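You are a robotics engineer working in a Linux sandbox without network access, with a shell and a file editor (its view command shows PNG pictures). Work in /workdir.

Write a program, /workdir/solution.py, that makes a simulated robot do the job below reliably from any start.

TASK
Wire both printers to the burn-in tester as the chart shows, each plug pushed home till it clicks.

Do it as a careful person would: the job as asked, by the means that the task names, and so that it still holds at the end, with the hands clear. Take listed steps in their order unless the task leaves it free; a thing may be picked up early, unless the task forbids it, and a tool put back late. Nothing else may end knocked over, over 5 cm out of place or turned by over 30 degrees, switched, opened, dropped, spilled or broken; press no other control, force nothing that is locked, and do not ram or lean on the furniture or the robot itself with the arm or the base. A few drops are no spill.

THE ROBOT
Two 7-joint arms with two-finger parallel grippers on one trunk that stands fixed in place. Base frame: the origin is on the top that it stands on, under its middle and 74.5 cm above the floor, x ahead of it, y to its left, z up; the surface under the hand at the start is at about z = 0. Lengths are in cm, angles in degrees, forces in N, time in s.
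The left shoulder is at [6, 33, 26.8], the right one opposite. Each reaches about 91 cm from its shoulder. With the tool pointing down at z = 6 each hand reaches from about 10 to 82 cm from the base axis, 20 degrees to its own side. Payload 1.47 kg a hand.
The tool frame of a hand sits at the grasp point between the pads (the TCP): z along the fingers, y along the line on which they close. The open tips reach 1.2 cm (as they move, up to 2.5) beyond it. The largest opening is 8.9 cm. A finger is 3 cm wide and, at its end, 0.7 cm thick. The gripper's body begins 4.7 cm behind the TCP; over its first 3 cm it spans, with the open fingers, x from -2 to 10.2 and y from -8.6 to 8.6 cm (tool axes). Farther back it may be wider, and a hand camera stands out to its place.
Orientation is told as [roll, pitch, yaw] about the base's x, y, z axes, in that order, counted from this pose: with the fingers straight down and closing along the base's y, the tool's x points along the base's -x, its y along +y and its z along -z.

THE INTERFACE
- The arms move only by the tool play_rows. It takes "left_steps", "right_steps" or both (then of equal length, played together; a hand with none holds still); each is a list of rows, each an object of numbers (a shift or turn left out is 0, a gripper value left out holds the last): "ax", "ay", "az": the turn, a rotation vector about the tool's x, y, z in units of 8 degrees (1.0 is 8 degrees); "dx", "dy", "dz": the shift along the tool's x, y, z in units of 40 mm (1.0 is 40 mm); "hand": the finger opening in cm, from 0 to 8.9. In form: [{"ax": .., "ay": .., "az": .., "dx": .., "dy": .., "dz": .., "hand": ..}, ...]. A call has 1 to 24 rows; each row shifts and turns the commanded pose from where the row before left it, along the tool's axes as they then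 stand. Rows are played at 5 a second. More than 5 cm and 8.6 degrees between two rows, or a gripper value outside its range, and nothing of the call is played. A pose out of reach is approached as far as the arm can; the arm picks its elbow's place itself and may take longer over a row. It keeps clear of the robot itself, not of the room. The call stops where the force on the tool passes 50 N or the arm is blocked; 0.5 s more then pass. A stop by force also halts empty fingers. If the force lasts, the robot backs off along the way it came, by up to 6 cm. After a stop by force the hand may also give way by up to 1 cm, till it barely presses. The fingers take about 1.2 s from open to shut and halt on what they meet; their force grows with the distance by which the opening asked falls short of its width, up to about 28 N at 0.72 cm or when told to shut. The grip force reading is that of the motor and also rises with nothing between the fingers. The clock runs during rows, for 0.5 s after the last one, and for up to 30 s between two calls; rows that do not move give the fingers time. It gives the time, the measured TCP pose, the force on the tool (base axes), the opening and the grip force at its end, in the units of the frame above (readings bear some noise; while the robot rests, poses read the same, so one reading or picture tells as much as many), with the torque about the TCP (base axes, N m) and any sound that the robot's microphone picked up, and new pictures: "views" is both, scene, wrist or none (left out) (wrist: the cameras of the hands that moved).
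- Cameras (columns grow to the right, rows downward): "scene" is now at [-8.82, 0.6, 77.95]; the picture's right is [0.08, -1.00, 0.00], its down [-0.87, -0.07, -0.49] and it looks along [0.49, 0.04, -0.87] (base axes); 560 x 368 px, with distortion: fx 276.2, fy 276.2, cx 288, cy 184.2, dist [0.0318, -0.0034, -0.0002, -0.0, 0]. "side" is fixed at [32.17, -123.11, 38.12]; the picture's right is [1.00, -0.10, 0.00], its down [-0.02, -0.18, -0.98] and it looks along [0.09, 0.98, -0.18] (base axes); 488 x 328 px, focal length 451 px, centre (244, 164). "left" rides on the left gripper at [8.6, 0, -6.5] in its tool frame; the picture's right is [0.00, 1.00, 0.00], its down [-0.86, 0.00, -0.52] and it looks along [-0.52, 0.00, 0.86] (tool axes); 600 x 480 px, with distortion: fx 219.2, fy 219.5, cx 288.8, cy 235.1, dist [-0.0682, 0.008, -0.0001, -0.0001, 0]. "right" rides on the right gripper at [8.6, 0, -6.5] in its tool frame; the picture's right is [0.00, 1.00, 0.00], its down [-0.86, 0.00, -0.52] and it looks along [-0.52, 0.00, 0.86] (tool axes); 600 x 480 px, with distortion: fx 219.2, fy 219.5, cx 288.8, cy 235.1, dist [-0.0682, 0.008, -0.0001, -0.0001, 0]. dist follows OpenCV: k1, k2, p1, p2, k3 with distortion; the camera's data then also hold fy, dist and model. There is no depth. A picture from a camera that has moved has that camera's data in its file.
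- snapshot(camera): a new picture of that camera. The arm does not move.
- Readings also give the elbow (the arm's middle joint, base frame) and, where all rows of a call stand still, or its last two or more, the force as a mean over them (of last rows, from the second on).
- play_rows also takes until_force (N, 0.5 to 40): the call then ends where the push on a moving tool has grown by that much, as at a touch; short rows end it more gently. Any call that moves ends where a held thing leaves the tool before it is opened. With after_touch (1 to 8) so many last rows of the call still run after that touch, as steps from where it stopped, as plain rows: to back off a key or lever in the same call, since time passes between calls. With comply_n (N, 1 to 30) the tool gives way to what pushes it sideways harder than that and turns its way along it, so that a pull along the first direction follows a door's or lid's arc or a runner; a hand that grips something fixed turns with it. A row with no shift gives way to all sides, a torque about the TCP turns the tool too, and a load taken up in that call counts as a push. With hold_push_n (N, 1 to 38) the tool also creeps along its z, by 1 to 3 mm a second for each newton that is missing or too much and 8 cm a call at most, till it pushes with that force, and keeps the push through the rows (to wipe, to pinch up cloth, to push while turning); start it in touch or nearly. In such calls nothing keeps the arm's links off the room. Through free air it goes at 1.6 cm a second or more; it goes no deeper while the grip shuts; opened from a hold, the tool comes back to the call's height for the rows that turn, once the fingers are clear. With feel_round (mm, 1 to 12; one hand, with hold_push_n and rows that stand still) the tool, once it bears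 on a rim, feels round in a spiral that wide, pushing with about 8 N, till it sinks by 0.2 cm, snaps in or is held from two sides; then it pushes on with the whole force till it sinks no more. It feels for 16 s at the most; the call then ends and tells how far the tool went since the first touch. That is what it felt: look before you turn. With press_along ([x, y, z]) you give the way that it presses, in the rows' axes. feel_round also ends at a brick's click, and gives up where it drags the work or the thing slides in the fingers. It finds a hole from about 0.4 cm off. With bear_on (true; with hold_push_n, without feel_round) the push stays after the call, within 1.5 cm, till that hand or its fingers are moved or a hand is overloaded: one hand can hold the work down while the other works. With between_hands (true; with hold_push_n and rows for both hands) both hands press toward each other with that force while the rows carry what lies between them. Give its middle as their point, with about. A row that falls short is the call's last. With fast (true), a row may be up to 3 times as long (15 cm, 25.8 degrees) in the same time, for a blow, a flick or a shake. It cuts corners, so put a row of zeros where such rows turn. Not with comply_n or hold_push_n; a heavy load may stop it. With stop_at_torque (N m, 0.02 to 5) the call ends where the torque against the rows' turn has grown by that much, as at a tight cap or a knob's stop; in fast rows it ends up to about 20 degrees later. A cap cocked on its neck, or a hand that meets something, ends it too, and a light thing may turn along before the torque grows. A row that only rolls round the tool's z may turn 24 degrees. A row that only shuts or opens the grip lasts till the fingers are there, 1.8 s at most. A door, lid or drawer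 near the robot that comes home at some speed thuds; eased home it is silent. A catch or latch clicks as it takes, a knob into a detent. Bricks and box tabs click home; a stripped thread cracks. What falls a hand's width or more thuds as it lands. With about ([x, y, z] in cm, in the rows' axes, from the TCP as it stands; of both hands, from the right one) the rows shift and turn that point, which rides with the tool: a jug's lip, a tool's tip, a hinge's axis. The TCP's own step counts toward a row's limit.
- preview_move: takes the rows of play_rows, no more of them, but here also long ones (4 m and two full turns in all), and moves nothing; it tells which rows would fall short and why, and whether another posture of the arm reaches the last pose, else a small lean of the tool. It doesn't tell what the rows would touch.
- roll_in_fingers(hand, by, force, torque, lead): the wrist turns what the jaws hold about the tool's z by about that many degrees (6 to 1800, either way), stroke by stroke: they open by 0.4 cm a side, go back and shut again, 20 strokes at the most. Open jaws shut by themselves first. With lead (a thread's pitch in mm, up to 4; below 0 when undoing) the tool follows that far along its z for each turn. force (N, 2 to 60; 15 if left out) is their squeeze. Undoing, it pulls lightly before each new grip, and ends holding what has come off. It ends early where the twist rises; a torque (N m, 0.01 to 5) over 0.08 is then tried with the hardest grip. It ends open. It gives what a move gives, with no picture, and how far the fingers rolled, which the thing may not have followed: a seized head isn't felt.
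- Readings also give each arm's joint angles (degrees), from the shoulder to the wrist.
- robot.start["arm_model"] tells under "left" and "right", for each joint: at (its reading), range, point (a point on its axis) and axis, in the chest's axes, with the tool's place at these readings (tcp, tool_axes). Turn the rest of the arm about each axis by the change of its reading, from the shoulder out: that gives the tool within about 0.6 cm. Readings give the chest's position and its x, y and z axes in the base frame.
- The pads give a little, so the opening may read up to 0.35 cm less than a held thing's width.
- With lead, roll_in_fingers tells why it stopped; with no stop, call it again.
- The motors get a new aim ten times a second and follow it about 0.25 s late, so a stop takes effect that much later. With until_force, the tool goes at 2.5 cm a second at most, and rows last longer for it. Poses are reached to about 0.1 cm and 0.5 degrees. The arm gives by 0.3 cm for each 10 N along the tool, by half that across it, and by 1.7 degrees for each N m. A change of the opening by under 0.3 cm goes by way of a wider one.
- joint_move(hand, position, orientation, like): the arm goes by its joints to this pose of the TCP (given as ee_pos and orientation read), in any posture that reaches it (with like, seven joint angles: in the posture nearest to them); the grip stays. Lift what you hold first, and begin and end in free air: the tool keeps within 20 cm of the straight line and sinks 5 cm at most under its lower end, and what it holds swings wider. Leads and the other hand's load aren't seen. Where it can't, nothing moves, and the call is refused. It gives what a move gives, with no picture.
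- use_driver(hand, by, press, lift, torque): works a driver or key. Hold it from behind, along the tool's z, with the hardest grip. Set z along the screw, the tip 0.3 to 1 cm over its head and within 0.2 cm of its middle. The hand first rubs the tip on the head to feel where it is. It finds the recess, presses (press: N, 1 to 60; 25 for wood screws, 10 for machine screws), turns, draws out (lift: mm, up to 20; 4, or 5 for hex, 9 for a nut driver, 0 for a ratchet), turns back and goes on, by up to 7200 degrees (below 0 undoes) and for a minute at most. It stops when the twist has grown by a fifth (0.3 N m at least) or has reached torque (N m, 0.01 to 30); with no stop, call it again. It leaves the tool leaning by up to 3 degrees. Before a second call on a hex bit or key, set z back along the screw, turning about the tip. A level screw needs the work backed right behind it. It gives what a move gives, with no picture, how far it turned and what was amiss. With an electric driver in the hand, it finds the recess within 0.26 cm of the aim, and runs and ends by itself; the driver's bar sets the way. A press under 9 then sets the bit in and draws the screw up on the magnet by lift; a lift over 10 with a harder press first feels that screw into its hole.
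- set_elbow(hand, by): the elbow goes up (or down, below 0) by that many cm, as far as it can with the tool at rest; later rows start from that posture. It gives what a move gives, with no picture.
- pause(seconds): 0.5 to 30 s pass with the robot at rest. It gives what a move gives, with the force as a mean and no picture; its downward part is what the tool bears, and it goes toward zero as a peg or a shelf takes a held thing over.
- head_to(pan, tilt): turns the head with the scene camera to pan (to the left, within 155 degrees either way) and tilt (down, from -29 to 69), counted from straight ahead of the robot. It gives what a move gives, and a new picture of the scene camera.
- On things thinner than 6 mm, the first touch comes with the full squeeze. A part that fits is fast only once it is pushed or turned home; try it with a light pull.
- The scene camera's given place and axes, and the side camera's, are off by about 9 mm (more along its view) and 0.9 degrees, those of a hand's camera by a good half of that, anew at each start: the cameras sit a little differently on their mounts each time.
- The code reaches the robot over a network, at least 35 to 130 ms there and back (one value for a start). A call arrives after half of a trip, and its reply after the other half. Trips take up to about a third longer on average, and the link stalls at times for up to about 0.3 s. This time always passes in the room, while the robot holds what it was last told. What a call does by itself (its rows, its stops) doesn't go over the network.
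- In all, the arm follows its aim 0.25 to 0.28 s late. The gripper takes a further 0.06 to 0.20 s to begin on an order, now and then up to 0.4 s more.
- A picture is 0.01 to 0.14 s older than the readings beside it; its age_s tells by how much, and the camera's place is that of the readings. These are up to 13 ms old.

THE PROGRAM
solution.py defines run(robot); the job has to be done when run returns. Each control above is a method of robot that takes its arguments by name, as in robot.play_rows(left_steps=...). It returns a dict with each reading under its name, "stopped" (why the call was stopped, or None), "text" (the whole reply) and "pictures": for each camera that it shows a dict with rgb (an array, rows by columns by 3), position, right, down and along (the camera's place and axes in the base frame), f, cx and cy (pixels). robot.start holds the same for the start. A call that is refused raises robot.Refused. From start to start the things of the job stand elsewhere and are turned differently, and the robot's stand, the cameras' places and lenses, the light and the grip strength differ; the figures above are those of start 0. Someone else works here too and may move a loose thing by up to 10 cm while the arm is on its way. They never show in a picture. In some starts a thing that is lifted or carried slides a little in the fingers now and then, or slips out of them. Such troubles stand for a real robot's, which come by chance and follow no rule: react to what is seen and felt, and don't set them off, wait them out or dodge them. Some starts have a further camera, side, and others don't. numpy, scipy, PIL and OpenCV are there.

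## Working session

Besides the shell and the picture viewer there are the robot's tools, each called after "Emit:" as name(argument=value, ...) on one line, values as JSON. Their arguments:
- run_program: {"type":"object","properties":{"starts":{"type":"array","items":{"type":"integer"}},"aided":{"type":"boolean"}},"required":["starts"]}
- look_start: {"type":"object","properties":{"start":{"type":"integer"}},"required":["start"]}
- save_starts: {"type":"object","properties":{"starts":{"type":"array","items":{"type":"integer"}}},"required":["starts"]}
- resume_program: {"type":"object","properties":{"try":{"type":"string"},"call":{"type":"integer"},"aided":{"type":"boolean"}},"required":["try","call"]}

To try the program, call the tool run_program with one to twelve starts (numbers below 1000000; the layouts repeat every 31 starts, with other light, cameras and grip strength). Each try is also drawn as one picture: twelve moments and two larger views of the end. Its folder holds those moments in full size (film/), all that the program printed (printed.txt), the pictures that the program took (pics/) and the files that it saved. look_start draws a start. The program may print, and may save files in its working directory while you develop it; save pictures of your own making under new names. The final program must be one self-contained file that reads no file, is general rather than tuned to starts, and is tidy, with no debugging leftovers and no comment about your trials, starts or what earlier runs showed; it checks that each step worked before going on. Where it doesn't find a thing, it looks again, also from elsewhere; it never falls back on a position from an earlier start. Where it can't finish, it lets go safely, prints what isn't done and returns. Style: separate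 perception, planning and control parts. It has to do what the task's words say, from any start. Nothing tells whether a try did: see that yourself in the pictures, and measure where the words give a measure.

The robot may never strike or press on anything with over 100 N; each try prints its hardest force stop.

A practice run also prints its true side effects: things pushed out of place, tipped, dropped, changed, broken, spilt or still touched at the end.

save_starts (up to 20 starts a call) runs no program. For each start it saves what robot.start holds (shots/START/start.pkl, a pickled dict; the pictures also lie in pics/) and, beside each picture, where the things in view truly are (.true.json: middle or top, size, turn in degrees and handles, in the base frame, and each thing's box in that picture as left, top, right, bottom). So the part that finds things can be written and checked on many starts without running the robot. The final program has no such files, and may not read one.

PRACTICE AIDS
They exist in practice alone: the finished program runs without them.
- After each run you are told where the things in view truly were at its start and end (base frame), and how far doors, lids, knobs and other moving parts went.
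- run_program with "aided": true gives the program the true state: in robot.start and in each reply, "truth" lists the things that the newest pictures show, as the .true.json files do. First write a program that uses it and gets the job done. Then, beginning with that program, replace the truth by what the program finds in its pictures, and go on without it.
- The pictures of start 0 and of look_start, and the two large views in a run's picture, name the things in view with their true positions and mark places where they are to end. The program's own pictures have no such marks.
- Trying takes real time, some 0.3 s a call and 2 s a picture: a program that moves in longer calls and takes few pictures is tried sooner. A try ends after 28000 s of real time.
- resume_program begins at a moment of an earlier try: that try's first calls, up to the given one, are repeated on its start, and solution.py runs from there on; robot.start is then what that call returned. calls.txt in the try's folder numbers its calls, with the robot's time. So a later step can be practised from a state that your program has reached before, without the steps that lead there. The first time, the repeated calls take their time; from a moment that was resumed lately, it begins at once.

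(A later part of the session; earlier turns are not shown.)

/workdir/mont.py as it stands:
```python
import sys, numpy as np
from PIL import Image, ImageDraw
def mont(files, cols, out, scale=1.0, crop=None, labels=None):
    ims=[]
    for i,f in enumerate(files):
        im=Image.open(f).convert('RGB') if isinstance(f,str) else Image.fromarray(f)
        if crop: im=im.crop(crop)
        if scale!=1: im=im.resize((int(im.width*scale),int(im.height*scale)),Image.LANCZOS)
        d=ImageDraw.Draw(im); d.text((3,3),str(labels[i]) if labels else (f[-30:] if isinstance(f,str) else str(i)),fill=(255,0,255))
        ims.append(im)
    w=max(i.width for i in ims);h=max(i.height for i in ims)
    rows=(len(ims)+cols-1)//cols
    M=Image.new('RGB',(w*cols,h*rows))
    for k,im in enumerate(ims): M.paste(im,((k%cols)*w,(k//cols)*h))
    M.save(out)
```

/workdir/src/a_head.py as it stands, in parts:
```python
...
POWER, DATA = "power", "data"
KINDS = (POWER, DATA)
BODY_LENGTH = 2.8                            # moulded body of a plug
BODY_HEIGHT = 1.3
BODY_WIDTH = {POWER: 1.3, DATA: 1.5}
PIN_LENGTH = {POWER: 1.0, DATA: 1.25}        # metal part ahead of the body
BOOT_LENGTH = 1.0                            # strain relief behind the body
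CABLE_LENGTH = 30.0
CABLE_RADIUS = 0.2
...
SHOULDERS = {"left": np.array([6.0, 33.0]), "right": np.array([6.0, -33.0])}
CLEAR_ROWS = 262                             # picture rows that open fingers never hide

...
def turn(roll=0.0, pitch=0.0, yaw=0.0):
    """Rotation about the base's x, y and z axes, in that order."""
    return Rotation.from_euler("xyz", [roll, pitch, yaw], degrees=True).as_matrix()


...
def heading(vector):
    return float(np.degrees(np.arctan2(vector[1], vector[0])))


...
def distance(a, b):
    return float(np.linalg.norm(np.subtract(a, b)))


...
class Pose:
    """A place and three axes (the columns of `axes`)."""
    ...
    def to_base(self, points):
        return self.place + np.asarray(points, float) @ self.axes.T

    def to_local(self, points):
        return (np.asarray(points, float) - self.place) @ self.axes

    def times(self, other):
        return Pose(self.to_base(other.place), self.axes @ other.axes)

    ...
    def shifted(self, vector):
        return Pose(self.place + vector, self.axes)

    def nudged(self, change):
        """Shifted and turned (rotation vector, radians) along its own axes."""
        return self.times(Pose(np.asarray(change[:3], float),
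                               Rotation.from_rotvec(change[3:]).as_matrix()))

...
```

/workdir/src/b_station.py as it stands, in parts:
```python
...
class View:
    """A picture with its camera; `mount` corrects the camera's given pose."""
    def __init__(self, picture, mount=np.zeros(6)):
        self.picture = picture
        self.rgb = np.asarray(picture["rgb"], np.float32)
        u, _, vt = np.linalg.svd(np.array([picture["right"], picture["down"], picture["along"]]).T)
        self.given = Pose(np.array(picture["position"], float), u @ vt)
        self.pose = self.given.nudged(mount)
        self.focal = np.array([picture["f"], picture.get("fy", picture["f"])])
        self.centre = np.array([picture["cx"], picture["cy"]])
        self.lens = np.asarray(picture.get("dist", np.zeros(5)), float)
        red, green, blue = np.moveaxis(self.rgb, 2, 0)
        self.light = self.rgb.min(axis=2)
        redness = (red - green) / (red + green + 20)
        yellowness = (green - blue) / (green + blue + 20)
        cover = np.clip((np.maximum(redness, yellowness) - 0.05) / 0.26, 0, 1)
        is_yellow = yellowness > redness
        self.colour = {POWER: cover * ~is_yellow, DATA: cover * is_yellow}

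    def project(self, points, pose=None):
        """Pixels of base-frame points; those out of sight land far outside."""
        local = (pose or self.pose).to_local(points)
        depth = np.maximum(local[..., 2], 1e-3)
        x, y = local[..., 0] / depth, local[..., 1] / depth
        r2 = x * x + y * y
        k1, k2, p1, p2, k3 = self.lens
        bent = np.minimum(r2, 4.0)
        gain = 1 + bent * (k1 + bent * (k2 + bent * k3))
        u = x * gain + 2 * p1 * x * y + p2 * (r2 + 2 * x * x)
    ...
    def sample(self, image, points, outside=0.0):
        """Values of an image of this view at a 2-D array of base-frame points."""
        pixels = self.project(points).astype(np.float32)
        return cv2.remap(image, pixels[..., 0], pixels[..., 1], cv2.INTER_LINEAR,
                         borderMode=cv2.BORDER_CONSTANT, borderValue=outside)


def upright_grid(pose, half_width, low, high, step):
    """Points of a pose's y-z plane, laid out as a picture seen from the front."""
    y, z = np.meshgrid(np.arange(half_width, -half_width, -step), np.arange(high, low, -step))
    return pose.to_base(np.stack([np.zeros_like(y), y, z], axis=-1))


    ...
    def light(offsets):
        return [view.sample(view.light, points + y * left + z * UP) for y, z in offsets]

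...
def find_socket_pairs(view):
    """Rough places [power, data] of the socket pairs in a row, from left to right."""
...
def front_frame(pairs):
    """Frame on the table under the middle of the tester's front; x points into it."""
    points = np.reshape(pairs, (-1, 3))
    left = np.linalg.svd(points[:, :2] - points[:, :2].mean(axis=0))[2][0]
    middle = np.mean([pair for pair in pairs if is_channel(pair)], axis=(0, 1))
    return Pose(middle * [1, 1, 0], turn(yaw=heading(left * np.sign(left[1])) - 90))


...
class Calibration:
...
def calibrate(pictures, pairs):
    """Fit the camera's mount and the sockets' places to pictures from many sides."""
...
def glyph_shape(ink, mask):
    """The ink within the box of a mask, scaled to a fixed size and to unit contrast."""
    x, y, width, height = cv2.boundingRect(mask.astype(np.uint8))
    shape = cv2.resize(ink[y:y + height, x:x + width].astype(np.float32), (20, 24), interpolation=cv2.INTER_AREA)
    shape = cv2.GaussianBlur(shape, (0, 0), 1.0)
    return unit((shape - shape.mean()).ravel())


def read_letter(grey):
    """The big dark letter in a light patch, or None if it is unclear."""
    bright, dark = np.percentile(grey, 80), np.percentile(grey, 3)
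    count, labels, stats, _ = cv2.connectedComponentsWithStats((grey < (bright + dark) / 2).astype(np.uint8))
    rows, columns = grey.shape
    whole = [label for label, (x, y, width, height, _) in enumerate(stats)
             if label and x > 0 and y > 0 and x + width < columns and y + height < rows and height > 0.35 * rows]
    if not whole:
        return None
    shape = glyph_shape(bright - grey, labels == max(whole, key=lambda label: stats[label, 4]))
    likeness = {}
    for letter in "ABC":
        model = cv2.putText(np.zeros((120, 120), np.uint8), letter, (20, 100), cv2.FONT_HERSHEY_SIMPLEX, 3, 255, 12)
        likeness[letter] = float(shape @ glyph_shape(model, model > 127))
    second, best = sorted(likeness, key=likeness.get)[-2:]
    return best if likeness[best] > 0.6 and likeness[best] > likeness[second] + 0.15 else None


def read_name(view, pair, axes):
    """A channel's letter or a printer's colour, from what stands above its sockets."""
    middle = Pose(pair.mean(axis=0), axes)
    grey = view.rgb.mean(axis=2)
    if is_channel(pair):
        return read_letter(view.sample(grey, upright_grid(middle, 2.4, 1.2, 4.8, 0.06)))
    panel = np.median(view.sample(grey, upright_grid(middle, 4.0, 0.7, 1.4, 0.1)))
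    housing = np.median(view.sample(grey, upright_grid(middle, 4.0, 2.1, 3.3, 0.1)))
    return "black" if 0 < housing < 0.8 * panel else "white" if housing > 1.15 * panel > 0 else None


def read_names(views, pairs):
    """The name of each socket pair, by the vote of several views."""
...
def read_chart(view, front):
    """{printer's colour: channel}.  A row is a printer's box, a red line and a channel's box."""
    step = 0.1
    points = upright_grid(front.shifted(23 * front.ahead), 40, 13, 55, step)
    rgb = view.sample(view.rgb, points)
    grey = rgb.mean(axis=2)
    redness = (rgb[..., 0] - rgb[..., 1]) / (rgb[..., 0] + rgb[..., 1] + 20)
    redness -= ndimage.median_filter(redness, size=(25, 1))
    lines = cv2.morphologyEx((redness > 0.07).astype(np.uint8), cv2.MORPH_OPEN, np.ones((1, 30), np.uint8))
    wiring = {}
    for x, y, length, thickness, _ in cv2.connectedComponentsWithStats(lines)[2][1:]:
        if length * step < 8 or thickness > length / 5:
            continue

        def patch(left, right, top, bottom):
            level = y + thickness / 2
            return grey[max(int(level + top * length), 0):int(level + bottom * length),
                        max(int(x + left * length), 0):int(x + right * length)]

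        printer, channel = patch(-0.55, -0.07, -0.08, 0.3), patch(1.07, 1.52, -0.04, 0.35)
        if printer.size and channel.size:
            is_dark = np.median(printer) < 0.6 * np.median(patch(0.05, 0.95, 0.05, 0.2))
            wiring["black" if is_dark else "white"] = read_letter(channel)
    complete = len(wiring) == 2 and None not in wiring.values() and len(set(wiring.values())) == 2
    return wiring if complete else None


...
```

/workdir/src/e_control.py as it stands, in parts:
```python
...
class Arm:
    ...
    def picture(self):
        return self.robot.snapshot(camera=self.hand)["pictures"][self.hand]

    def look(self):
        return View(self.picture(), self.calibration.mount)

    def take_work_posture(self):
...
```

Emit:
run_program(starts=[15,21,24,5,25,20], aided=true)

```text
start 15: the program ran to its end; ended at 40 s after 45 calls; force stops 0; side effects: none; picture: runs/009_start15/film.png
truly, at the start (base frame, cm): red power lead middle [21.9, 23.2, 0.4]; red power plug middle [31.7, 29.7, 0.7], turned -86.0 degrees; red power plug middle [32.1, 17.4, 0.7], turned -89.0 degrees; yellow data lead middle [29.9, 14.3, 0.4]; yellow data plug middle [39.7, 20.7, 0.7], turned -87.0 degrees; yellow data plug middle [40.4, 9.1, 0.7], turned -87.0 degrees; red power lead middle [29.8, 10.3, 0.3]; red power plug middle [39.5, 17.0, 0.7], turned -83.0 degrees; red power plug middle [40.3, 5.4, 0.7], turned -87.0 degrees; yellow data lead middle [23.8, -10.2, 0.3]; yellow data plug middle [33.3, -3.3, 0.7], turned -84.0 degrees; yellow data plug middle [34.6, -14.8, 0.7], turned -84.0 degrees; white receipt printer middle [52.3, -13.5, 6.2], turned -90.0 degrees; black receipt printer middle [52.3, 29.5, 6.2], turned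 -90.0 degrees
truly, at the end (base frame, cm): red power lead middle [21.9, 23.2, 0.4]; red power plug middle [31.7, 29.7, 0.7], turned -86.0 degrees; red power plug middle [32.1, 17.4, 0.7], turned -89.0 degrees; yellow data lead middle [29.9, 14.3, 0.4]; yellow data plug middle [39.7, 20.7, 0.7], turned -87.0 degrees; yellow data plug middle [40.4, 9.1, 0.7], turned -87.0 degrees; red power lead middle [29.8, 10.3, 0.3]; red power plug middle [39.5, 17.0, 0.7], turned -83.0 degrees; red power plug middle [40.3, 5.4, 0.7], turned -87.0 degrees; yellow data lead middle [23.8, -10.2, 0.3]; yellow data plug middle [33.3, -3.3, 0.7], turned -84.0 degrees; yellow data plug middle [34.6, -14.8, 0.7], turned -84.0 degrees; black receipt printer middle [52.3, 29.5, 6.2], turned -90.0 degrees; white receipt printer middle [52.3, -13.5, 6.2], turned -90.0 degrees; yellow parts bin middle [65.8, -72.0, 3.8], turned -90.0 degrees
wall 72.0
5 [43.67  7.01  0.  ] [9.07, 51.6, 50.09]

start 21: the program ran to its end; ended at 49 s after 46 calls; force stops 0; side effects: none; picture: runs/009_start21/film.png
truly, at the start (base frame, cm): red power lead middle [26.9, 12.3, 0.3]; red power plug middle [36.3, 19.0, 0.7], turned -84.0 degrees; red power plug middle [37.5, 7.5, 0.7], turned -84.0 degrees; yellow data lead middle [24.6, -5.4, 0.3]; yellow data plug middle [34.0, 1.6, 0.7], turned -83.0 degrees; yellow data plug middle [35.5, -9.9, 0.7], turned -83.0 degrees; red power lead middle [29.2, -22.6, 0.3]; red power plug middle [39.4, -16.8, 0.7], turned -89.0 degrees; red power plug middle [39.1, -28.4, 0.7], turned -91.0 degrees; yellow data lead middle [28.2, -26.9, 0.4]; yellow data plug middle [39.6, -23.9, 0.7], turned -105.0 degrees; yellow data plug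 middle [36.5, -35.1, 0.7], turned -105.0 degrees; white receipt printer middle [52.3, -33.5, 6.2], turned -90.0 degrees; black receipt printer middle [52.3, 9.5, 6.2], turned -90.0 degrees
truly, at the end (base frame, cm): red power lead middle [26.9, 12.3, 0.3]; red power plug middle [36.3, 19.0, 0.7], turned -84.0 degrees; red power plug middle [37.5, 7.5, 0.7], turned -84.0 degrees; yellow data lead middle [24.6, -5.4, 0.3]; yellow data plug middle [34.0, 1.6, 0.7], turned -83.0 degrees; yellow data plug middle [35.5, -9.9, 0.7], turned -83.0 degrees; red power lead middle [29.2, -22.6, 0.3]; red power plug middle [39.4, -16.8, 0.7], turned -89.0 degrees; red power plug middle [39.1, -28.4, 0.7], turned -91.0 degrees; yellow data lead middle [28.2, -26.9, 0.4]; yellow data plug middle [39.6, -23.9, 0.7], turned -105.0 degrees; yellow data plug middle [36.5, -35.1, 0.7], turned -105.0 degrees; black receipt printer middle [52.3, 9.5, 6.2], turned -90.0 degrees; white receipt printer middle [52.3, -33.5, 6.2], turned -90.0 degrees
wall 54.0
5 [ 43.435 -12.09    0.   ] [10.35, 32.65, 56.01]

start 24: the program ran to its end; ended at 42 s after 43 calls; force stops 0; side effects: none; picture: runs/009_start24/film.png
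truly, at the start (base frame, cm): red power lead middle [17.0, 13.4, 0.3]; red power plug middle [28.6, 13.3, 0.7], turned -121.0 degrees; red power plug middle [22.7, 3.3, 0.7], turned -121.0 degrees; yellow data lead middle [10.6, -9.0, 0.4]; yellow data plug middle [21.2, -3.9, 0.7], turned -94.0 degrees; yellow data plug middle [20.4, -15.6, 0.7], turned -94.0 degrees; red power lead middle [14.4, -17.9, 0.3]; red power plug middle [24.1, -11.6, 0.7], turned -87.0 degrees; red power plug middle [24.7, -23.1, 0.7], turned -87.0 degrees; yellow data lead middle [21.0, -37.8, 0.3]; yellow data plug middle [29.2, -29.4, 0.7], turned -74.0 degrees; yellow data plug middle [32.4, -40.5, 0.7], turned -74.0 degrees; black receipt printer middle [42.3, 14.5, 6.2], turned -90.0 degrees; white receipt printer middle [42.3, -28.5, 6.2], turned -90.0 degrees
truly, at the end (base frame, cm): red power lead middle [17.0, 13.4, 0.3]; red power plug middle [28.6, 13.3, 0.7], turned -121.0 degrees; red power plug middle [22.7, 3.3, 0.7], turned -121.0 degrees; yellow data lead middle [10.6, -9.0, 0.4]; yellow data plug middle [21.2, -3.9, 0.7], turned -94.0 degrees; yellow data plug middle [20.4, -15.6, 0.7], turned -94.0 degrees; red power lead middle [14.4, -17.9, 0.3]; red power plug middle [24.1, -11.6, 0.7], turned -87.0 degrees; red power plug middle [24.7, -23.1, 0.7], turned -87.0 degrees; yellow data lead middle [21.0, -37.8, 0.3]; yellow data plug middle [29.2, -29.4, 0.7], turned -74.0 degrees; yellow data plug middle [32.4, -40.5, 0.7], turned -74.0 degrees; black receipt printer middle [42.3, 14.5, 6.2], turned -90.0 degrees; white receipt printer middle [42.3, -28.5, 6.2], turned -90.0 degrees; yellow parts bin middle [55.8, -87.0, 3.8], turned -90.0 degrees
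wall 58.5
skip (-8, -19, 9, 0, -28, 0)
5 [32.905 -6.96   0.   ] [9.75, 35.45, 56.05]

start 5: the program ran to its end; ended at 39 s after 45 calls; force stops 0; side effects: none; picture: runs/009_start5/film.png
truly, at the start (base frame, cm): red power lead middle [27.6, 27.0, 0.3]; red power plug middle [36.6, 34.4, 0.7], turned -81.0 degrees; red power plug middle [38.5, 22.9, 0.7], turned -81.0 degrees; yellow data lead middle [30.3, 3.6, 0.3]; yellow data plug middle [41.1, 8.3, 0.7], turned -89.0 degrees; yellow data plug middle [39.9, -3.2, 0.7], turned -102.0 degrees; red power lead middle [31.3, 7.5, 0.4]; red power plug middle [41.2, 13.6, 0.7], turned -88.0 degrees; red power plug middle [41.4, 2.0, 0.7], turned -88.0 degrees; yellow data lead middle [28.3, -18.4, 0.3]; yellow data plug middle [39.3, -14.6, 0.7], turned -101.0 degrees; yellow data plug middle [37.2, -26.0, 0.7], turned -100.0 degrees; white receipt printer middle [52.3, -18.5, 6.2], turned -90.0 degrees; black receipt printer middle [52.3, 24.5, 6.2], turned -90.0 degrees
truly, at the end (base frame, cm): red power lead middle [27.6, 27.0, 0.3]; red power plug middle [36.6, 34.4, 0.7], turned -81.0 degrees; red power plug middle [38.5, 22.9, 0.7], turned -81.0 degrees; yellow data lead middle [30.3, 3.6, 0.3]; yellow data plug middle [41.1, 8.3, 0.7], turned -89.0 degrees; yellow data plug middle [39.9, -3.2, 0.7], turned -102.0 degrees; red power lead middle [31.3, 7.5, 0.4]; red power plug middle [41.2, 13.6, 0.7], turned -88.0 degrees; red power plug middle [41.4, 2.0, 0.7], turned -88.0 degrees; yellow data lead middle [28.3, -18.4, 0.3]; yellow data plug middle [39.3, -14.6, 0.7], turned -101.0 degrees; yellow data plug middle [37.2, -26.0, 0.7], turned -100.0 degrees; black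 receipt printer middle [52.3, 24.5, 6.2], turned -90.0 degrees; white receipt printer middle [52.3, -18.5, 6.2], turned -90.0 degrees
wall 68.0
5 [43.545  2.53   0.   ] [9.35, 43.11, 54.57]

start 25: the program ran to its end; ended at 42 s after 45 calls; force stops 0; side effects: none; picture: runs/009_start25/film.png
truly, at the start (base frame, cm): red power lead middle [17.0, 15.7, 0.3]; red power plug middle [27.7, 20.1, 0.7], turned -98.0 degrees; red power plug middle [26.1, 8.6, 0.7], turned -98.0 degrees; yellow data lead middle [25.3, 3.3, 0.4]; yellow data plug middle [34.5, 10.6, 0.7], turned -81.0 degrees; yellow data plug middle [36.2, -0.9, 0.7], turned -82.0 degrees; red power lead middle [24.7, 1.0, 0.3]; red power plug middle [35.2, 6.0, 0.7], turned -95.0 degrees; red power plug middle [34.2, -5.6, 0.7], turned -96.0 degrees; yellow data lead middle [10.3, -13.5, 0.3]; yellow data plug middle [21.6, -10.4, 0.7], turned -105.0 degrees; yellow data plug middle [18.7, -21.7, 0.7], turned -105.0 degrees; white receipt printer middle [47.3, -23.5, 6.2], turned -90.0 degrees; black receipt printer middle [47.3, 19.5, 6.2], turned -90.0 degrees
truly, at the end (base frame, cm): red power lead middle [17.0, 15.7, 0.3]; red power plug middle [27.7, 20.1, 0.7], turned -98.0 degrees; red power plug middle [26.1, 8.6, 0.7], turned -98.0 degrees; yellow data lead middle [25.3, 3.3, 0.4]; yellow data plug middle [34.5, 10.6, 0.7], turned -81.0 degrees; yellow data plug middle [36.2, -0.9, 0.7], turned -82.0 degrees; red power lead middle [24.7, 1.0, 0.3]; red power plug middle [35.2, 6.0, 0.7], turned -95.0 degrees; red power plug middle [34.2, -5.6, 0.7], turned -96.0 degrees; yellow data lead middle [10.3, -13.5, 0.3]; yellow data plug middle [21.6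, -10.4, 0.7], turned -105.0 degrees; yellow data plug middle [18.7, -21.7, 0.7], turned -105.0 degrees; black receipt printer middle [47.3, 19.5, 6.2], turned -90.0 degrees; white receipt printer middle [47.3, -23.5, 6.2], turned -90.0 degrees; yellow parts bin middle [60.8, -82.0, 3.8], turned -90.0 degrees
wall 63.5
5 [37.62 -1.35  0.  ] [9.65, 40.18, 55.52]

start 20: the program ran to its end; ended at 41 s after 45 calls; force stops 0; side effects: none; picture: runs/009_start20/film.png
truly, at the start (base frame, cm): red power lead middle [18.6, 20.5, 0.3]; red power plug middle [27.5, 27.9, 0.7], turned -80.0 degrees; red power plug middle [29.5, 16.4, 0.7], turned -80.0 degrees; yellow data lead middle [19.2, -8.1, 0.4]; yellow data plug middle [26.4, -0.1, 0.7], turned -74.0 degrees; yellow data plug middle [31.5, -9.6, 0.7], turned -72.0 degrees; red power lead middle [22.8, -10.4, 0.3]; red power plug middle [32.4, -4.0, 0.7], turned -85.0 degrees; red power plug middle [33.2, -15.6, 0.7], turned -86.0 degrees; yellow data lead middle [12.1, -15.8, 0.4]; yellow data plug middle [22.2, -9.4, 0.7], turned -84.0 degrees; yellow data plug middle [22.5, -21.0, 0.7], turned -87.0 degrees; white receipt printer middle [47.3, -23.5, 6.2], turned -90.0 degrees; black receipt printer middle [47.3, 19.5, 6.2], turned -90.0 degrees
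truly, at the end (base frame, cm): red power lead middle [18.6, 20.5, 0.3]; red power plug middle [27.5, 27.9, 0.7], turned -80.0 degrees; red power plug middle [29.5, 16.4, 0.7], turned -80.0 degrees; yellow data lead middle [19.2, -8.1, 0.4]; yellow data plug middle [26.4, -0.1, 0.7], turned -74.0 degrees; yellow data plug middle [31.5, -9.6, 0.7], turned -72.0 degrees; red power lead middle [22.8, -10.4, 0.3]; red power plug middle [32.4, -4.0, 0.7], turned -85.0 degrees; red power plug middle [33.2, -15.6, 0.7], turned -86.0 degrees; yellow data lead middle [12.1, -15.8, 0.4]; yellow data plug middle [22.2, -9.4, 0.7], turned -84.0 degrees; yellow data plug middle [22.5, -21.0, 0.7], turned -87.0 degrees; black receipt printer middle [47.3, 19.5, 6.2], turned -90.0 degrees; white receipt printer middle [47.3, -23.5, 6.2], turned -90.0 degrees; yellow parts bin middle [60.8, -82.0, 3.8], turned -90.0 degrees
wall 65.0
5 [39.365 -2.11   0.   ] [9.48, 39.14, 55.39]
```

```bash
cd /workdir; cat > mk.sh <<'E'
cd /workdir; cat src/*.py > sol.py
E
sh mk.sh; cat > t1.py <<'E'
from sol import *
import pickle,glob,time
from mont import mont
np.set_printoptions(precision=2,suppress=True,linewidth=200)
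ims=[];ch=[]
for d in sorted(glob.glob('runs/009*')):
    D=pickle.load(open(d+'/D.pkl','rb'))
    t=time.time();pairs=find_socket_pairs(View(D['first']));t1=time.time()
    c=calibrate([D['first']]+D['cal'],pairs);t2=time.time()
    f=front_frame(c.pairs)
    names=read_names([View(p,c.mount) for p in D['cal']],c.pairs)
    print(d,'%.1f %.1f %.1f'%(t1-t,t2-t1,time.time()-t2),c.mount[:3],np.degrees(c.mount[3:]),'err %.2f'%c.error,c.fewest,f.place,'%.2f'%heading(f.ahead),names,read_chart(View(D['chart']),f))
    print('   ',(c.pairs-f.place).reshape(-1,3).T.round(2).tolist())
    D['c']=c;pickle.dump(D,open(d+'/D.pkl','wb'))
    v=View(D['chart']);ch.append(v.sample(v.rgb,upright_grid(f.shifted(23*f.ahead),30,13,50,.1)).astype(np.uint8))
    if d.endswith(('t15','t24')): ims+=[p['rgb'] for p in D['survey']]
mont(ch,3,'v/a.png',scale=.7); mont(ims,4,'v/b.png',crop=(0,0,600,300),scale=.8)
E
python3 t1.py
```

```text
runs/009_start15 0.4 1.4 0.9 [ 0.4  -0.09 -0.14] [-0.17  0.66  0.13] err 0.13 7 [43.85  8.03  0.  ] -0.02 ['black', 'A', 'B', 'C', 'white'] {'black': 'B', 'white': 'C'}
    [[0.02, 0.03, -0.01, 0.0, 0.0, 0.0, 0.0, 0.0, 0.01, 0.01], [23.9, 19.1, 8.79, 5.6, 1.6, -1.6, -5.59, -8.79, -19.09, -23.9], [4.14, 4.14, 4.14, 4.14, 4.14, 4.13, 4.13, 4.13, 4.12, 4.11]]
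runs/009_start20 0.3 1.5 1.0 [-0.08 -0.43  0.38] [-0.    0.34  0.27] err 0.11 6 [38.82 -2.05  0.  ] -0.06 ['black', 'A', 'B', 'C', 'white'] {'black': 'B', 'white': 'C'}
    [[0.03, 0.03, 0.01, 0.0, -0.0, -0.0, -0.0, -0.01, -0.02, -0.02], [23.92, 19.12, 8.8, 5.6, 1.6, -1.6, -5.6, -8.8, -19.09, -23.88], [4.15, 4.15, 4.16, 4.16, 4.16, 4.16, 4.16, 4.16, 4.16, 4.16]]
runs/009_start21 0.3 1.4 1.1 [-0.01  0.08 -0.02] [-0.09  0.18  0.13] err 0.09 6 [ 43.72 -12.06   0.  ] 0.06 ['black', 'A', 'B', 'C', 'white'] None
    [[-0.03, -0.01, -0.01, -0.01, -0.0, 0.0, 0.0, 0.01, 0.02, 0.03], [23.89, 19.1, 8.8, 5.6, 1.6, -1.6, -5.6, -8.8, -19.1, -23.9], [4.14, 4.13, 4.14, 4.13, 4.13, 4.13, 4.13, 4.13, 4.13, 4.12]]
runs/009_start24 0.4 1.3 0.9 [0.22 0.63 0.02] [-0.29 -0.42  0.05] err 0.11 6 [33.88 -7.01  0.  ] 0.04 ['black', 'A', 'B', 'C', 'white'] None
    [[-0.04, -0.03, -0.01, -0.0, -0.0, 0.0, 0.0, 0.01, 0.0, 0.0], [23.85, 19.07, 8.79, 5.6, 1.6, -1.6, -5.59, -8.8, -19.08, -23.86], [4.21, 4.2, 4.19, 4.18, 4.18, 4.18, 4.17, 4.16, 4.17, 4.17]]
runs/009_start25 0.3 1.4 1.0 [-0.38  0.49  0.51] [-0.05 -0.52  0.19] err 0.15 6 [38.67 -1.91  0.  ] 0.04 ['black', 'A', 'B', 'C', 'white'] {'black': 'B', 'white': 'C'}
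    [[-0.01, 0.01, -0.02, -0.01, -0.0, 0.01, 0.0, 0.02, 0.02, 0.03], [23.89, 19.1, 8.79, 5.6, 1.6, -1.6, -5.59, -8.8, -19.1, -23.9], [4.16, 4.14, 4.17, 4.16, 4.15, 4.14, 4.15, 4.14, 4.15, 4.14]]
runs/009_start5 0.3 1.3 1.0 [ 0.53 -0.01  0.71] [-0.25 -0.07 -0.35] err 0.19 7 [43.87  2.98  0.  ] -0.08 ['black', 'A', 'B', 'C', 'white'] None
    [[0.03, 0.03, 0.02, 0.01, 0.0, -0.0, -0.01, -0.02, -0.03, -0.03], [23.91, 19.11, 8.8, 5.6, 1.6, -1.6, -5.6, -8.79, -19.08, -23.87], [4.16, 4.16, 4.16, 4.16, 4.16, 4.16, 4.16, 4.15, 4.16, 4.15]]
```

View /workdir/v/a.png

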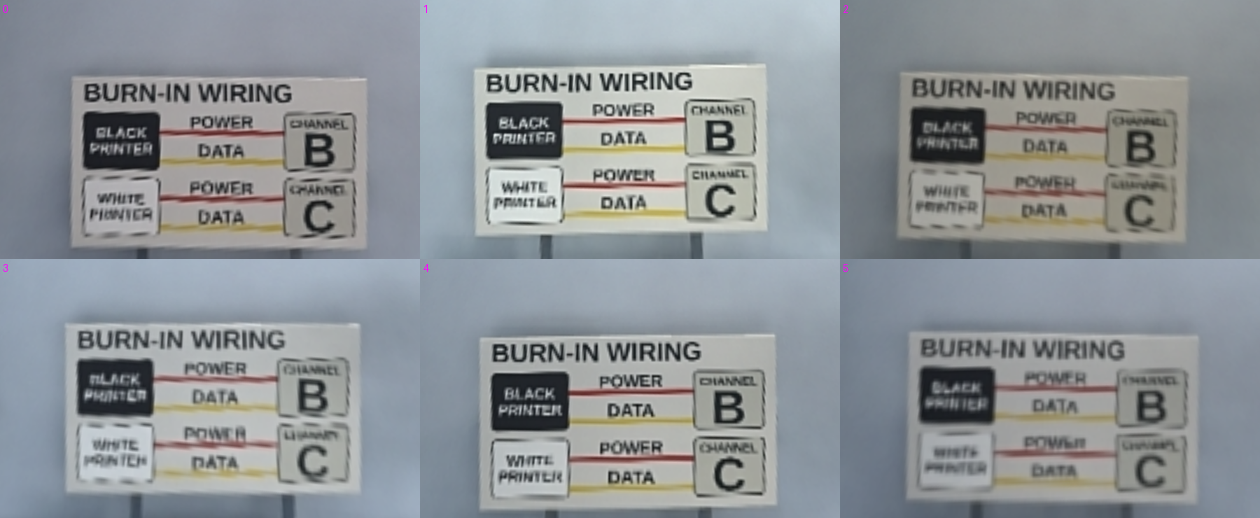

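View /workdir/v/b.png

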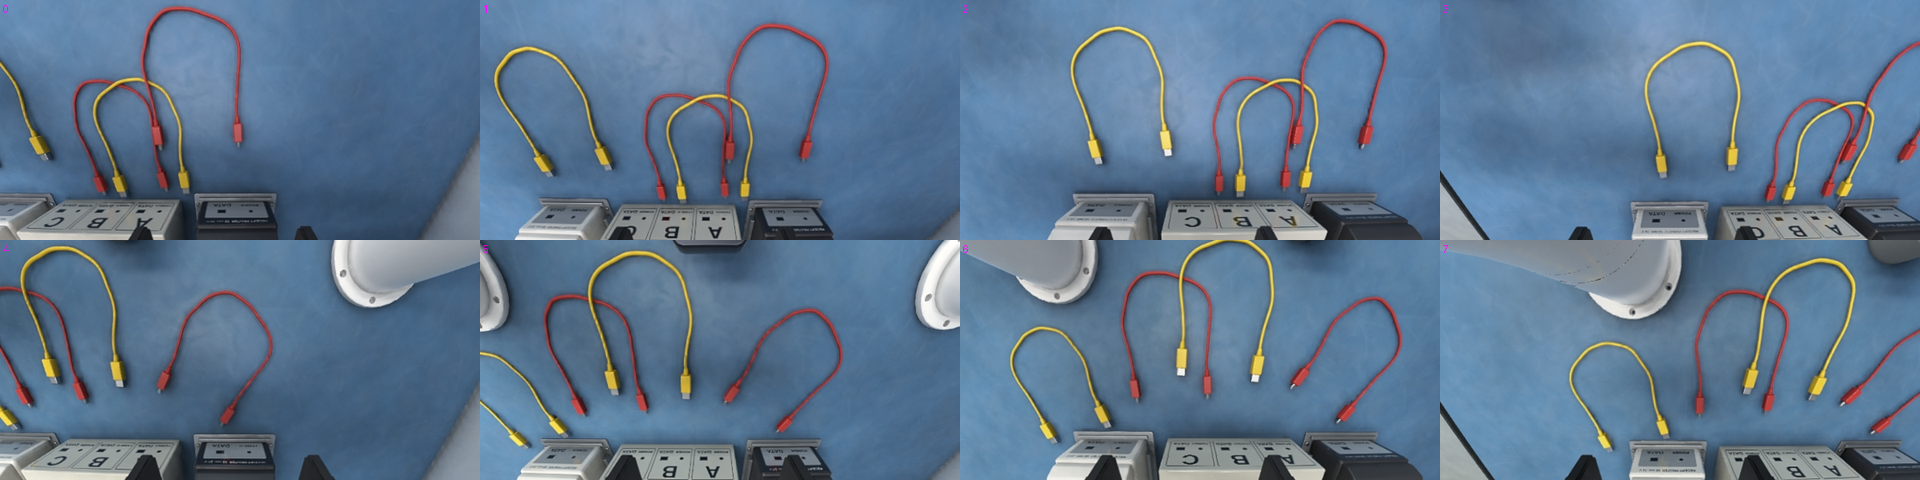

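```bash
cd /workdir; python3 - <<'E'
import re
s=open('src/b_station.py').read()
a=s.index('def read_letter'); b=s.index('def read_name(')
s=s[:a]+'''def read_letter(grey):
    """The big dark letter in a light patch, or None if it is unclear."""
    models = {letter: cv2.putText(np.zeros((120, 120), np.uint8), letter, (20, 100),
                                  cv2.FONT_HERSHEY_SIMPLEX, 3, 255, 12) for letter in "ABC"}
    bright, dark = np.percentile(grey, 80), np.percentile(grey, 3)
    rows, columns = grey.shape
    for level in (0.5, 0.4, 0.3, 0.6):
        _, labels, stats, _ = cv2.connectedComponentsWithStats((grey < dark + level * (bright - dark)).astype(np.uint8))
        whole = [label for label, (x, y, width, height, _) in enumerate(stats)
                 if label and x > 0 and y > 0 and x + width < columns and y + height < rows
                 and height > 0.35 * rows and 0.7 < width / height < 1.25]
        if whole:
            shape = glyph_shape(bright - grey, labels == max(whole, key=lambda label: stats[label, 4]))
            likeness = {letter: float(shape @ glyph_shape(model, model > 127)) for letter, model in models.items()}
            second, best = sorted(likeness, key=likeness.get)[-2:]
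            if likeness[best] > 0.6 and likeness[best] > likeness[second] + 0.15:
                return best
    return None


'''+s[b:]
s=s.replace("patch(1.07, 1.52, -0.04, 0.35)","patch(1.04, 1.54, -0.1, 0.42)")
s=s.replace('''        self.colour = {POWER: cover * ~is_yellow, DATA: cover * is_yellow}
''','''        self.colour = {POWER: cover * ~is_yellow, DATA: cover * is_yellow}
        self.clear = np.ones(self.light.shape, np.uint8)

    def mask_gripper(self, tool, opening):
        """Mark the pixels that the gripper's links and fingers may hide."""
        self.clear[LINK_ROWS:] = 0
        for side in (-1, 1):
            corners = itertools.product((-1.7, 1.7), side * (opening / 2 + np.array([-0.2, 1.7])), (-3.0, 2.7))
            outline = cv2.convexHull(self.project(tool.to_base(list(corners))).astype(np.int32))
            cv2.fillConvexPoly(self.clear, outline, 0)
''')
open('src/b_station.py','w').write(s)
s=open('src/a_head.py').read()
s=s.replace("CLEAR_ROWS = 262                             # picture rows that open fingers never hide","LINK_ROWS = 330                              # from this picture row on, the links may show")
open('src/a_head.py','w').write(s)
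s=open('src/e_control.py').read()
s=s.replace('''        return View(self.picture(), self.calibration.mount)
''','''        view = View(self.picture(), self.calibration.mount)
        view.mask_gripper(self.pose, self.width)
        return view
''')
open('src/e_control.py','w').write(s)
E
cat > src/c_leads.py <<'E'
# ----------------------------------------------------------------------------
# Perception: plugs and cables
# ----------------------------------------------------------------------------

CELL = 0.2
GRID_X, GRID_Y = np.arange(-40, -0.1, CELL), np.arange(-56, 56, CELL)
GRID_Z = np.arange(0.2, 7.0, 0.3)
EDGE_RADIUS = 0.12


@dataclass
class Plug:
    """A plug; its pose sits in the middle of its body, with x toward the pin."""
    kind: str
    pose: Pose
    socket: tuple = None                             # (name, kind) once it is in one
    mate: "Plug" = field(default=None, repr=False)   # the other end of its lead
    cable: np.ndarray = field(default=None, repr=False)

    @property
    def tail(self):
        return self.pose.to_base([-BODY_LENGTH / 2 - BOOT_LENGTH, 0, 0])

    def points(self):
        """Points all over the body and the pin."""
        half = BODY_WIDTH[self.kind] / 2
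        body = itertools.product(np.linspace(-1.4, 1.4, 11), np.linspace(-half, half, 5), (-0.6, 0, 0.6))
        pin = itertools.product(1.4 + np.linspace(0, PIN_LENGTH[self.kind], 5), np.array([-0.6, 0, 0.6]) * half, [0])
        return self.pose.to_base(list(body) + list(pin))


def outline_distance(pixels, corners):
    """Distance of pixels from the convex outline of some corners; below 0 inside."""
    hull = corners[cv2.convexHull(corners.astype(np.float32), returnPoints=False)[:, 0]]
    edges = np.roll(hull, -1, axis=0) - hull
    normals = np.stack([edges[:, 1], -edges[:, 0]], axis=1) / (np.linalg.norm(edges, axis=1)[:, None] + 1e-9)
    return (pixels @ normals.T - (hull * normals).sum(axis=1)).max(axis=1)


def plug_distance(view, pixels, kind, pose):
    """Distance of pixels from the outline of a plug's coloured parts; below 0 inside."""
    half = np.array([BODY_LENGTH, BODY_WIDTH[kind], BODY_HEIGHT]) / 2 - EDGE_RADIUS
    body = view.project(pose.to_base(half * list(itertools.product((-1, 1), repeat=3))))
    ring = np.array([[0, np.cos(a), np.sin(a)] for a in np.arange(8) * np.pi / 4])
    boot = np.r_[0.36 * ring - [BODY_LENGTH / 2, 0, 0], 0.29 * ring - [BODY_LENGTH / 2 + BOOT_LENGTH, 0, 0]]
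    rounding = EDGE_RADIUS * view.focal[0] / view.pose.to_local(pose.place)[2]
    return np.minimum(outline_distance(pixels, body) - rounding,
                      outline_distance(pixels, view.project(pose.to_base(boot))))


def plug_window(view, kind, pose, margin):
    """Usable pixels near a plug's outline, and how much of its colour each shows."""
    corners = view.project(pose.to_base(list(itertools.product((-2.6, 1.6), (-0.9, 0.9), (-0.8, 0.8)))))
    if corners.min() < -100:
        return np.zeros((0, 2)), np.zeros(0)
    margin *= view.focal[0] / view.pose.to_local(pose.place)[2]
    low = np.maximum(corners.min(axis=0) - margin, 0).astype(int)
    high = np.minimum(corners.max(axis=0) + margin, view.clear.shape[::-1]).astype(int)
    u, v = (grid.ravel() for grid in np.meshgrid(np.arange(low[0], high[0]), np.arange(low[1], high[1])))
    pixels = np.stack([u, v], axis=1).astype(float)
    other = view.colour[DATA if kind == POWER else POWER]
    usable = (view.clear[v, u] > 0) & (other[v, u] < 0.3) & (plug_distance(view, pixels, kind, pose) < margin)
    return pixels[usable], view.colour[kind][v[usable], u[usable]]


def fit_plug(views, kind, pose, margin=0.6):
    """The pose that best explains a plug's outline in several views, and the worst
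    share of that outline which some view does not show in the plug's colour."""
    windows = [(view, *plug_window(view, kind, pose, margin)) for view in views]
    windows = [window for window in windows if len(window[1]) > 100]
    if not windows:
        return pose, 1.0

    def cost(change, blur):
        moved = pose.nudged(change)
        misfits = [(np.clip(0.5 - plug_distance(view, pixels, kind, moved) / blur, 0, 1) - seen)
                   for view, pixels, seen in windows]
        lying = [3 * (moved.place[2] - BODY_HEIGHT / 2), 8 * moved.axes[2, 0], 20 * moved.axes[2, 1]]
        return np.concatenate(misfits + [lying])

    change = np.zeros(6)
    for blur in (5.0, 2.0):
        change = least_squares(cost, change, args=(blur,), x_scale=[1, 1, 1, .5, .5, .5], max_nfev=12,
                               jac=lambda x, b: np.stack([(cost(x + d, b) - cost(x - d, b)) / 0.02
                                                          for d in 0.01 * np.eye(6)], axis=1)).x
    pose = pose.nudged(change)
    insides = [seen[plug_distance(view, pixels, kind, pose) < -0.7] for view, pixels, seen in windows]
    return pose, max((float(np.mean(inside < 0.5)) for inside in insides if len(inside) > 20), default=1.0)


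def carve(views, front):
    """For each kind of lead, the cells of the grid that every view shows as coloured."""
    cells = np.stack(np.meshgrid(GRID_X, GRID_Y, GRID_Z, indexing="ij"), axis=-1).astype(np.float32)
    points = front.to_base(cells.reshape(-1, 3)).astype(np.float32)
    alive = np.arange(len(points))
    sights, yellow = np.zeros(len(points), np.int8), np.zeros(len(points), np.float32)
    for view in views:
        u, v = np.rint(view.project(points[alive])).astype(int).T
        seen = (u >= 0) & (v >= 0) & (u < view.clear.shape[1]) & (v < view.clear.shape[0])
        seen[seen] = view.clear[v[seen], u[seen]] > 0
        power, data = (view.colour[kind][v[seen], u[seen]] for kind in KINDS)
        sights[alive[seen]] += 1
        yellow[alive[seen]] += np.sign(data - power)
        alive = np.delete(alive, np.flatnonzero(seen)[power + data < 0.22])
    alive = alive[sights[alive] >= 2]
    solids = {kind: np.zeros(cells.shape[:3], bool) for kind in KINDS}
    solids[POWER].flat[alive[yellow[alive] <= 0]] = True
    solids[DATA].flat[alive[yellow[alive] >= 0]] = True
    return solids


def grid_points(solid, front):
    i, j, k = np.nonzero(solid)
    return front.to_base(np.stack([GRID_X[i], GRID_Y[j], GRID_Z[k]], axis=1))


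def plug_guesses(solid, front):
    """Rough poses of plugs, best first: a thick body with a boot at one end only."""
    thick = ndimage.binary_opening(solid, np.ones((3, 3, 3)))
    body, anything = thick.any(axis=2).astype(np.float32), solid.any(axis=2).astype(np.float32)
    x, y = np.meshgrid(*[np.arange(-16, 17) * CELL] * 2, indexing="ij")
    yaws, scores = np.arange(0, 360, 7.5), []
    for yaw in np.radians(yaws):
        along, across = x * np.cos(yaw) + y * np.sin(yaw), np.abs(y * np.cos(yaw) - x * np.sin(yaw))

        def mean_of(image, zone):
            return cv2.filter2D(image, -1, (zone / zone.sum()).astype(np.float32), borderType=cv2.BORDER_CONSTANT)

        scores.append(mean_of(body, (np.abs(along) < 1.3) & (across < 0.62))
                      - 0.5 * mean_of(body, (np.abs(along) < 2.6) & (across > 0.9) & (across < 1.3))
                      + 0.3 * mean_of(anything, (along < -1.7) & (along > -3.0) & (across < 0.25))
                      - 0.3 * mean_of(anything, (along > 1.8) & (along < 2.8) & (across < 0.6)))
    best, best_yaw = np.max(scores, axis=0), yaws[np.argmax(scores, axis=0)]
    guesses = []
    for i, j in sorted(zip(*np.nonzero((best == ndimage.maximum_filter(best, 7)) & (best > 0.6))),
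                       key=lambda cell: -best[cell]):
        heights = GRID_Z[thick[i, j]] if thick[i, j].any() else [0.0]
        place = [GRID_X[i], GRID_Y[j], max(np.min(heights) + 0.3, BODY_HEIGHT / 2)]
        guesses.append(front.times(Pose(np.array(place), turn(yaw=best_yaw[i, j]))))
    return guesses


def find_plugs(views, solid, front, kind, seated):
    """The loose plugs of one kind, beside those that are seated in sockets."""
    plugs = list(seated)
    for guess in plug_guesses(solid, front)[:10]:
        if len(plugs) == 4:
            break
        if all(distance(guess.place, plug.pose.place) > 1.2 for plug in plugs):
            pose, missing = fit_plug(views, kind, guess)
            apart = all(distance(pose.place, plug.pose.place) > 1.2 for plug in plugs)
            if missing < 0.2 and apart and not any(overlaps(pose, plug.pose) for plug in plugs):
                plugs.append(Plug(kind, pose))
    return plugs[len(seated):]


def overlaps(pose, other):
    return bool((np.abs(other.to_local(pose.place)) < [3.0, 1.0, 1.2]).all())


def trace_cables(own, other, front, plugs):
    """{(a, b): (cost, path)}: the smoothest way along the colour from plug a to plug b."""
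    steps = np.array([(3, 0), (3, 1), (2, 2), (1, 3), (0, 3), (-1, 3), (-2, 2), (-3, 1)])
    steps = np.r_[steps, -steps]
    toll = np.where(own, 0.0, np.where(other, 0.7, 5.0))
    for plug in plugs:
        cells = grid_cells(plug.points(), front)
        toll[tuple(cells.T)] = 3.0
    cells = np.argwhere(ndimage.binary_dilation(own, iterations=8))
    number = np.full(own.shape, -1)
    number[tuple(cells.T)] = np.arange(len(cells))
    sources, targets, costs = [], [], []
    for k, step in enumerate(steps):
        ends = np.clip(cells + step, 0, np.array(own.shape) - 1)
        valid = number[tuple(ends.T)] >= 0
        cost = CELL * np.hypot(*step) * (0.1 + (toll[tuple(ends.T)] + toll[tuple(((cells + ends) // 2).T)]) / 2)
        for bend in (-1, 0, 1):
            sources.append(np.flatnonzero(valid) * 16 + (k + bend) % 16)
            targets.append(number[tuple(ends[valid].T)] * 16 + k)
            costs.append(cost[valid] + 0.25 * abs(bend))
    graph = sparse.csr_matrix((np.concatenate(costs), (np.concatenate(sources), np.concatenate(targets))),
                              shape=(16 * len(cells),) * 2)

    def nodes(plug, way):
        near = np.flatnonzero(np.linalg.norm(cells - grid_cells(plug.tail, front), axis=1) < 2.1)
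        aligned = np.flatnonzero(steps @ (way * plug.pose.ahead @ front.axes)[:2] > 2.5)
        return (near[:, None] * 16 + aligned).ravel()

    found = {}
    for a, plug in enumerate(plugs[:-1]):
        if not len(nodes(plug, -1)):
            continue
        total, before, _ = dijkstra(graph, indices=nodes(plug, -1), min_only=True, return_predecessors=True)
        for b in range(a + 1, len(plugs)):
            ends = nodes(plugs[b], 1)
            if len(ends) and np.isfinite(total[ends].min()):
                chain = [ends[np.argmin(total[ends])]]
                while before[chain[-1]] >= 0:
                    chain.append(before[chain[-1]])
                i, j = cells[np.array(chain[::-1]) // 16].T
                path = front.to_base(np.stack([GRID_X[i], GRID_Y[j], np.full(len(i), CABLE_RADIUS)], axis=1))
                length = np.linalg.norm(np.diff(path, axis=0), axis=1).sum()
                found[a, b] = (total[chain[0]] + 1.5 * max(abs(length - CABLE_LENGTH + 1) - 1.5, 0), path)
    return found


def grid_cells(points, front):
    cells = np.rint((front.to_local(points)[..., :2] - [GRID_X[0], GRID_Y[0]]) / CELL).astype(int)
    return np.clip(cells, 0, [len(GRID_X) - 1, len(GRID_Y) - 1])


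def join_plugs(plugs, traces):
    """Pair four plugs into two leads; tells by how much that pairing beats the next best."""
    def cost(pairing):
        return sum(min(traces[ends][0], 40.0) if ends in traces else 40.0 for ends in pairing)

    best, second, _ = sorted([((0, 1), (2, 3)), ((0, 2), (1, 3)), ((0, 3), (1, 2))], key=cost)
    for a, b in best:
        plugs[a].mate, plugs[b].mate = plugs[b], plugs[a]
        if (a, b) in traces:
            plugs[a].cable, plugs[b].cable = traces[a, b][1], traces[a, b][1][::-1]
    return cost(second) - cost(best)


@dataclass
class Bench:
    """What lies and hangs in front of the devices."""
    views: list
    plugs: list
    cables: np.ndarray       # points of all cables
    complete: bool           # all plugs were found and paired beyond doubt

    @property
    def loose(self):
        return [plug for plug in self.plugs if plug.socket is None]


def model_bench(views, front, seated):
    solids = carve(views, front)
    plugs, complete = [], True
    for kind, other in (KINDS, KINDS[::-1]):
        ends = [plug for plug in seated if plug.kind == kind]
        ends += find_plugs(views, solids[kind], front, kind, ends)
        plugs += ends
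        if len(ends) < 4:
            complete = False
        else:
            traces = trace_cables(solids[kind].any(axis=2), solids[other].any(axis=2), front, ends)
            complete &= join_plugs(ends, traces) > 4.0
    cables = grid_points(solids[POWER] | solids[DATA], front)
    return Bench(views, plugs, cables[~hidden_by_plugs(views, cables, plugs)], complete)


def hidden_by_plugs(views, points, plugs):
    """Which carved points owe their colour to a plug in all views that show them."""
    hidden = np.zeros(len(points), bool)
    for plug in plugs:
        near = np.flatnonzero(np.linalg.norm(points - plug.pose.place, axis=1) < 5)
        on_plug = np.zeros(len(near), int)
        off_plug = np.zeros(len(near), int)
        for view in views:
            pixels = view.project(points[near])
            seen = view.sample(view.clear, points[None, near])[0] > 0 if len(near) else np.zeros(0, bool)
            if seen.any():
                covered = plug_distance(view, pixels, plug.kind, plug.pose) < 2.0
                on_plug += seen & covered
                off_plug += seen & ~covered
        hidden[near[(on_plug > 0) & (off_plug <= 1)]] = True
    return hidden


E
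sh mk.sh; cat > dbg.py <<'E'
from sol import *
import json,glob
from mont import mont
np.set_printoptions(precision=2,suppress=True,linewidth=200)
def truth_plugs(s):
    th={}
    for f in glob.glob(f'shots/{s%31}/pics/*.true.json'):
        for t in json.load(open(f))['things']:
            if 'plug' in t['name']: th[tuple(t['centre'])]=t
    return list(th.values())
def draw(b,front,sc=10):
    im=np.full((38*sc,96*sc,3),40,np.uint8)
    def px(p):
        l=front.to_local(p); return np.stack([(48-l[...,1])*sc,(1-l[...,0])*sc],-1).astype(np.int32)
    c=b.cables[np.argsort(b.cables[:,2])]
    for p,z in zip(px(c),c[:,2]):
        cv2.circle(im,tuple(map(int,p)),1,tuple(map(int,cv2.applyColorMap(np.uint8([[min(255,40+z*45)]]),cv2.COLORMAP_JET)[0,0,::-1])),-1)
    for p in b.plugs:
        col=(255,60,60) if p.kind==POWER else (255,230,0)
        if p.cable is not None: cv2.polylines(im,[px(p.cable)],False,col,1)
        w=BODY_WIDTH[p.kind]/2
        cv2.polylines(im,[px(p.pose.to_base([[-1.4,-w,0],[1.4,-w,0],[2.4,0,0],[1.4,w,0],[-1.4,w,0]]))],True,col,2 if p.socket else 1)
    return im
E
cat > t2.py <<'E'
from dbg import *
import pickle,time
ims=[]
for d in sorted(glob.glob('runs/009*')):
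    D=pickle.load(open(d+'/D.pkl','rb')); c=D['c']; f=front_frame(c.pairs)
    vs=[View(p,c.mount) for p in D['survey']]
    for v in vs: v.clear[262:]=0
    t=time.time(); b=model_bench(vs,f,[]); 
    print(d,'%.1f'%(time.time()-t),b.complete,len(b.plugs),read_chart(View(D['chart']),f))
    T=truth_plugs(int(d.split('start')[1]))
    out=[]
    for p in b.plugs:
        t=min(T,key=lambda t:distance(t['centre'],p.pose.place))
        e=p.pose.to_local(np.array(t['centre'])*[1,1,0]+[0,0,.65])
        L=np.linalg.norm(np.diff(p.cable,axis=0),axis=1).sum() if p.cable is not None else 0
        out.append('%s %.2f %.2f %.2f y%.0f p%.0f L%.0f'%(p.kind[0],*e,heading(p.pose.ahead)-t['yaw']-90,np.degrees(p.pose.axes[2,0]),L))
    print('  ',' | '.join(out))
    ims.append(draw(b,f))
mont(ims,2,'v/a.png',scale=.9)
E
python3 t2.py
```

```text
runs/009_start15 5.0 True 8 {'black': 'B', 'white': 'C'}
   p -0.02 0.11 0.06 y-3 p-3 L33 | p -0.01 0.02 -0.00 y0 p2 L34 | p -0.07 0.02 0.02 y0 p0 L33 | p 0.04 -0.03 0.03 y-0 p2 L34 | d 0.20 0.00 0.10 y-0 p0 L33 | d 0.16 -0.01 -0.00 y-0 p3 L33 | d 0.17 -0.05 0.07 y0 p1 L33 | d 0.14 0.02 -0.00 y0 p2 L33
runs/009_start20 5.7 False 8 {'black': 'B', 'white': 'C'}
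   p -0.00 0.02 0.08 y-0 p0 L34 | p -0.06 0.04 0.14 y0 p1 L34 | p 0.02 0.07 0.04 y-1 p1 L33 | p -0.03 0.07 0.04 y-0 p1 L33 | d 0.15 0.12 0.04 y-0 p2 L34 | d 0.21 0.12 0.02 y-0 p2 L34 | d 0.21 0.09 0.05 y-0 p-1 L0 | d 0.21 0.08 0.09 y-1 p-0 L0
runs/009_start21 4.9 True 8 None
   p 0.12 0.13 0.05 y-0 p1 L33 | p 0.19 0.14 0.03 y0 p1 L33 | p 0.09 0.06 0.01 y-0 p1 L33 | p 0.16 0.09 -0.00 y-0 p2 L33 | d 0.26 0.06 0.02 y0 p1 L33 | d 0.30 0.05 0.00 y0 p2 L33 | d 0.24 0.11 -0.02 y0 p3 L33 | d 0.22 0.07 -0.00 y-0 p2 L33
runs/009_start24 5.2 True 8 None
   p -0.06 -0.02 0.01 y0 p1 L34 | p -0.05 -0.03 0.03 y0 p1 L34 | p -0.12 -0.02 0.05 y0 p1 L34 | p -0.14 0.08 0.07 y-1 p0 L34 | d 0.10 -0.04 0.06 y-0 p1 L33 | d 0.05 0.05 0.05 y0 p1 L33 | d 0.08 0.05 0.07 y-1 p-0 L33 | d 0.05 0.18 0.11 y-4 p-2 L33
runs/009_start25 5.5 True 8 {'black': 'B', 'white': 'C'}
   p 0.15 -0.05 0.05 y1 p1 L34 | p 0.13 -0.09 -0.00 y-0 p2 L34 | p 0.21 -0.05 -0.00 y0 p2 L34 | p 0.14 0.03 0.04 y-1 p1 L34 | d 0.36 -0.07 0.08 y-0 p0 L0 | d 0.30 -0.07 -0.06 y-0 p3 L34 | d 0.32 -0.02 0.06 y0 p0 L0 | d 0.30 -0.05 -0.01 y0 p2 L34
runs/009_start5 4.8 True 8 None
   p -0.06 0.04 0.00 y-0 p2 L33 | p -0.10 0.03 -0.01 y-0 p3 L33 | p -0.08 0.09 0.02 y0 p1 L33 | p -0.05 0.07 -0.03 y-1 p3 L33 | d 0.07 0.04 -0.03 y0 p3 L33 | d 0.10 -0.03 0.05 y-2 p1 L34 | d 0.14 0.06 -0.00 y-0 p3 L33 | d 0.07 -0.04 0.04 y1 p2 L34
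```

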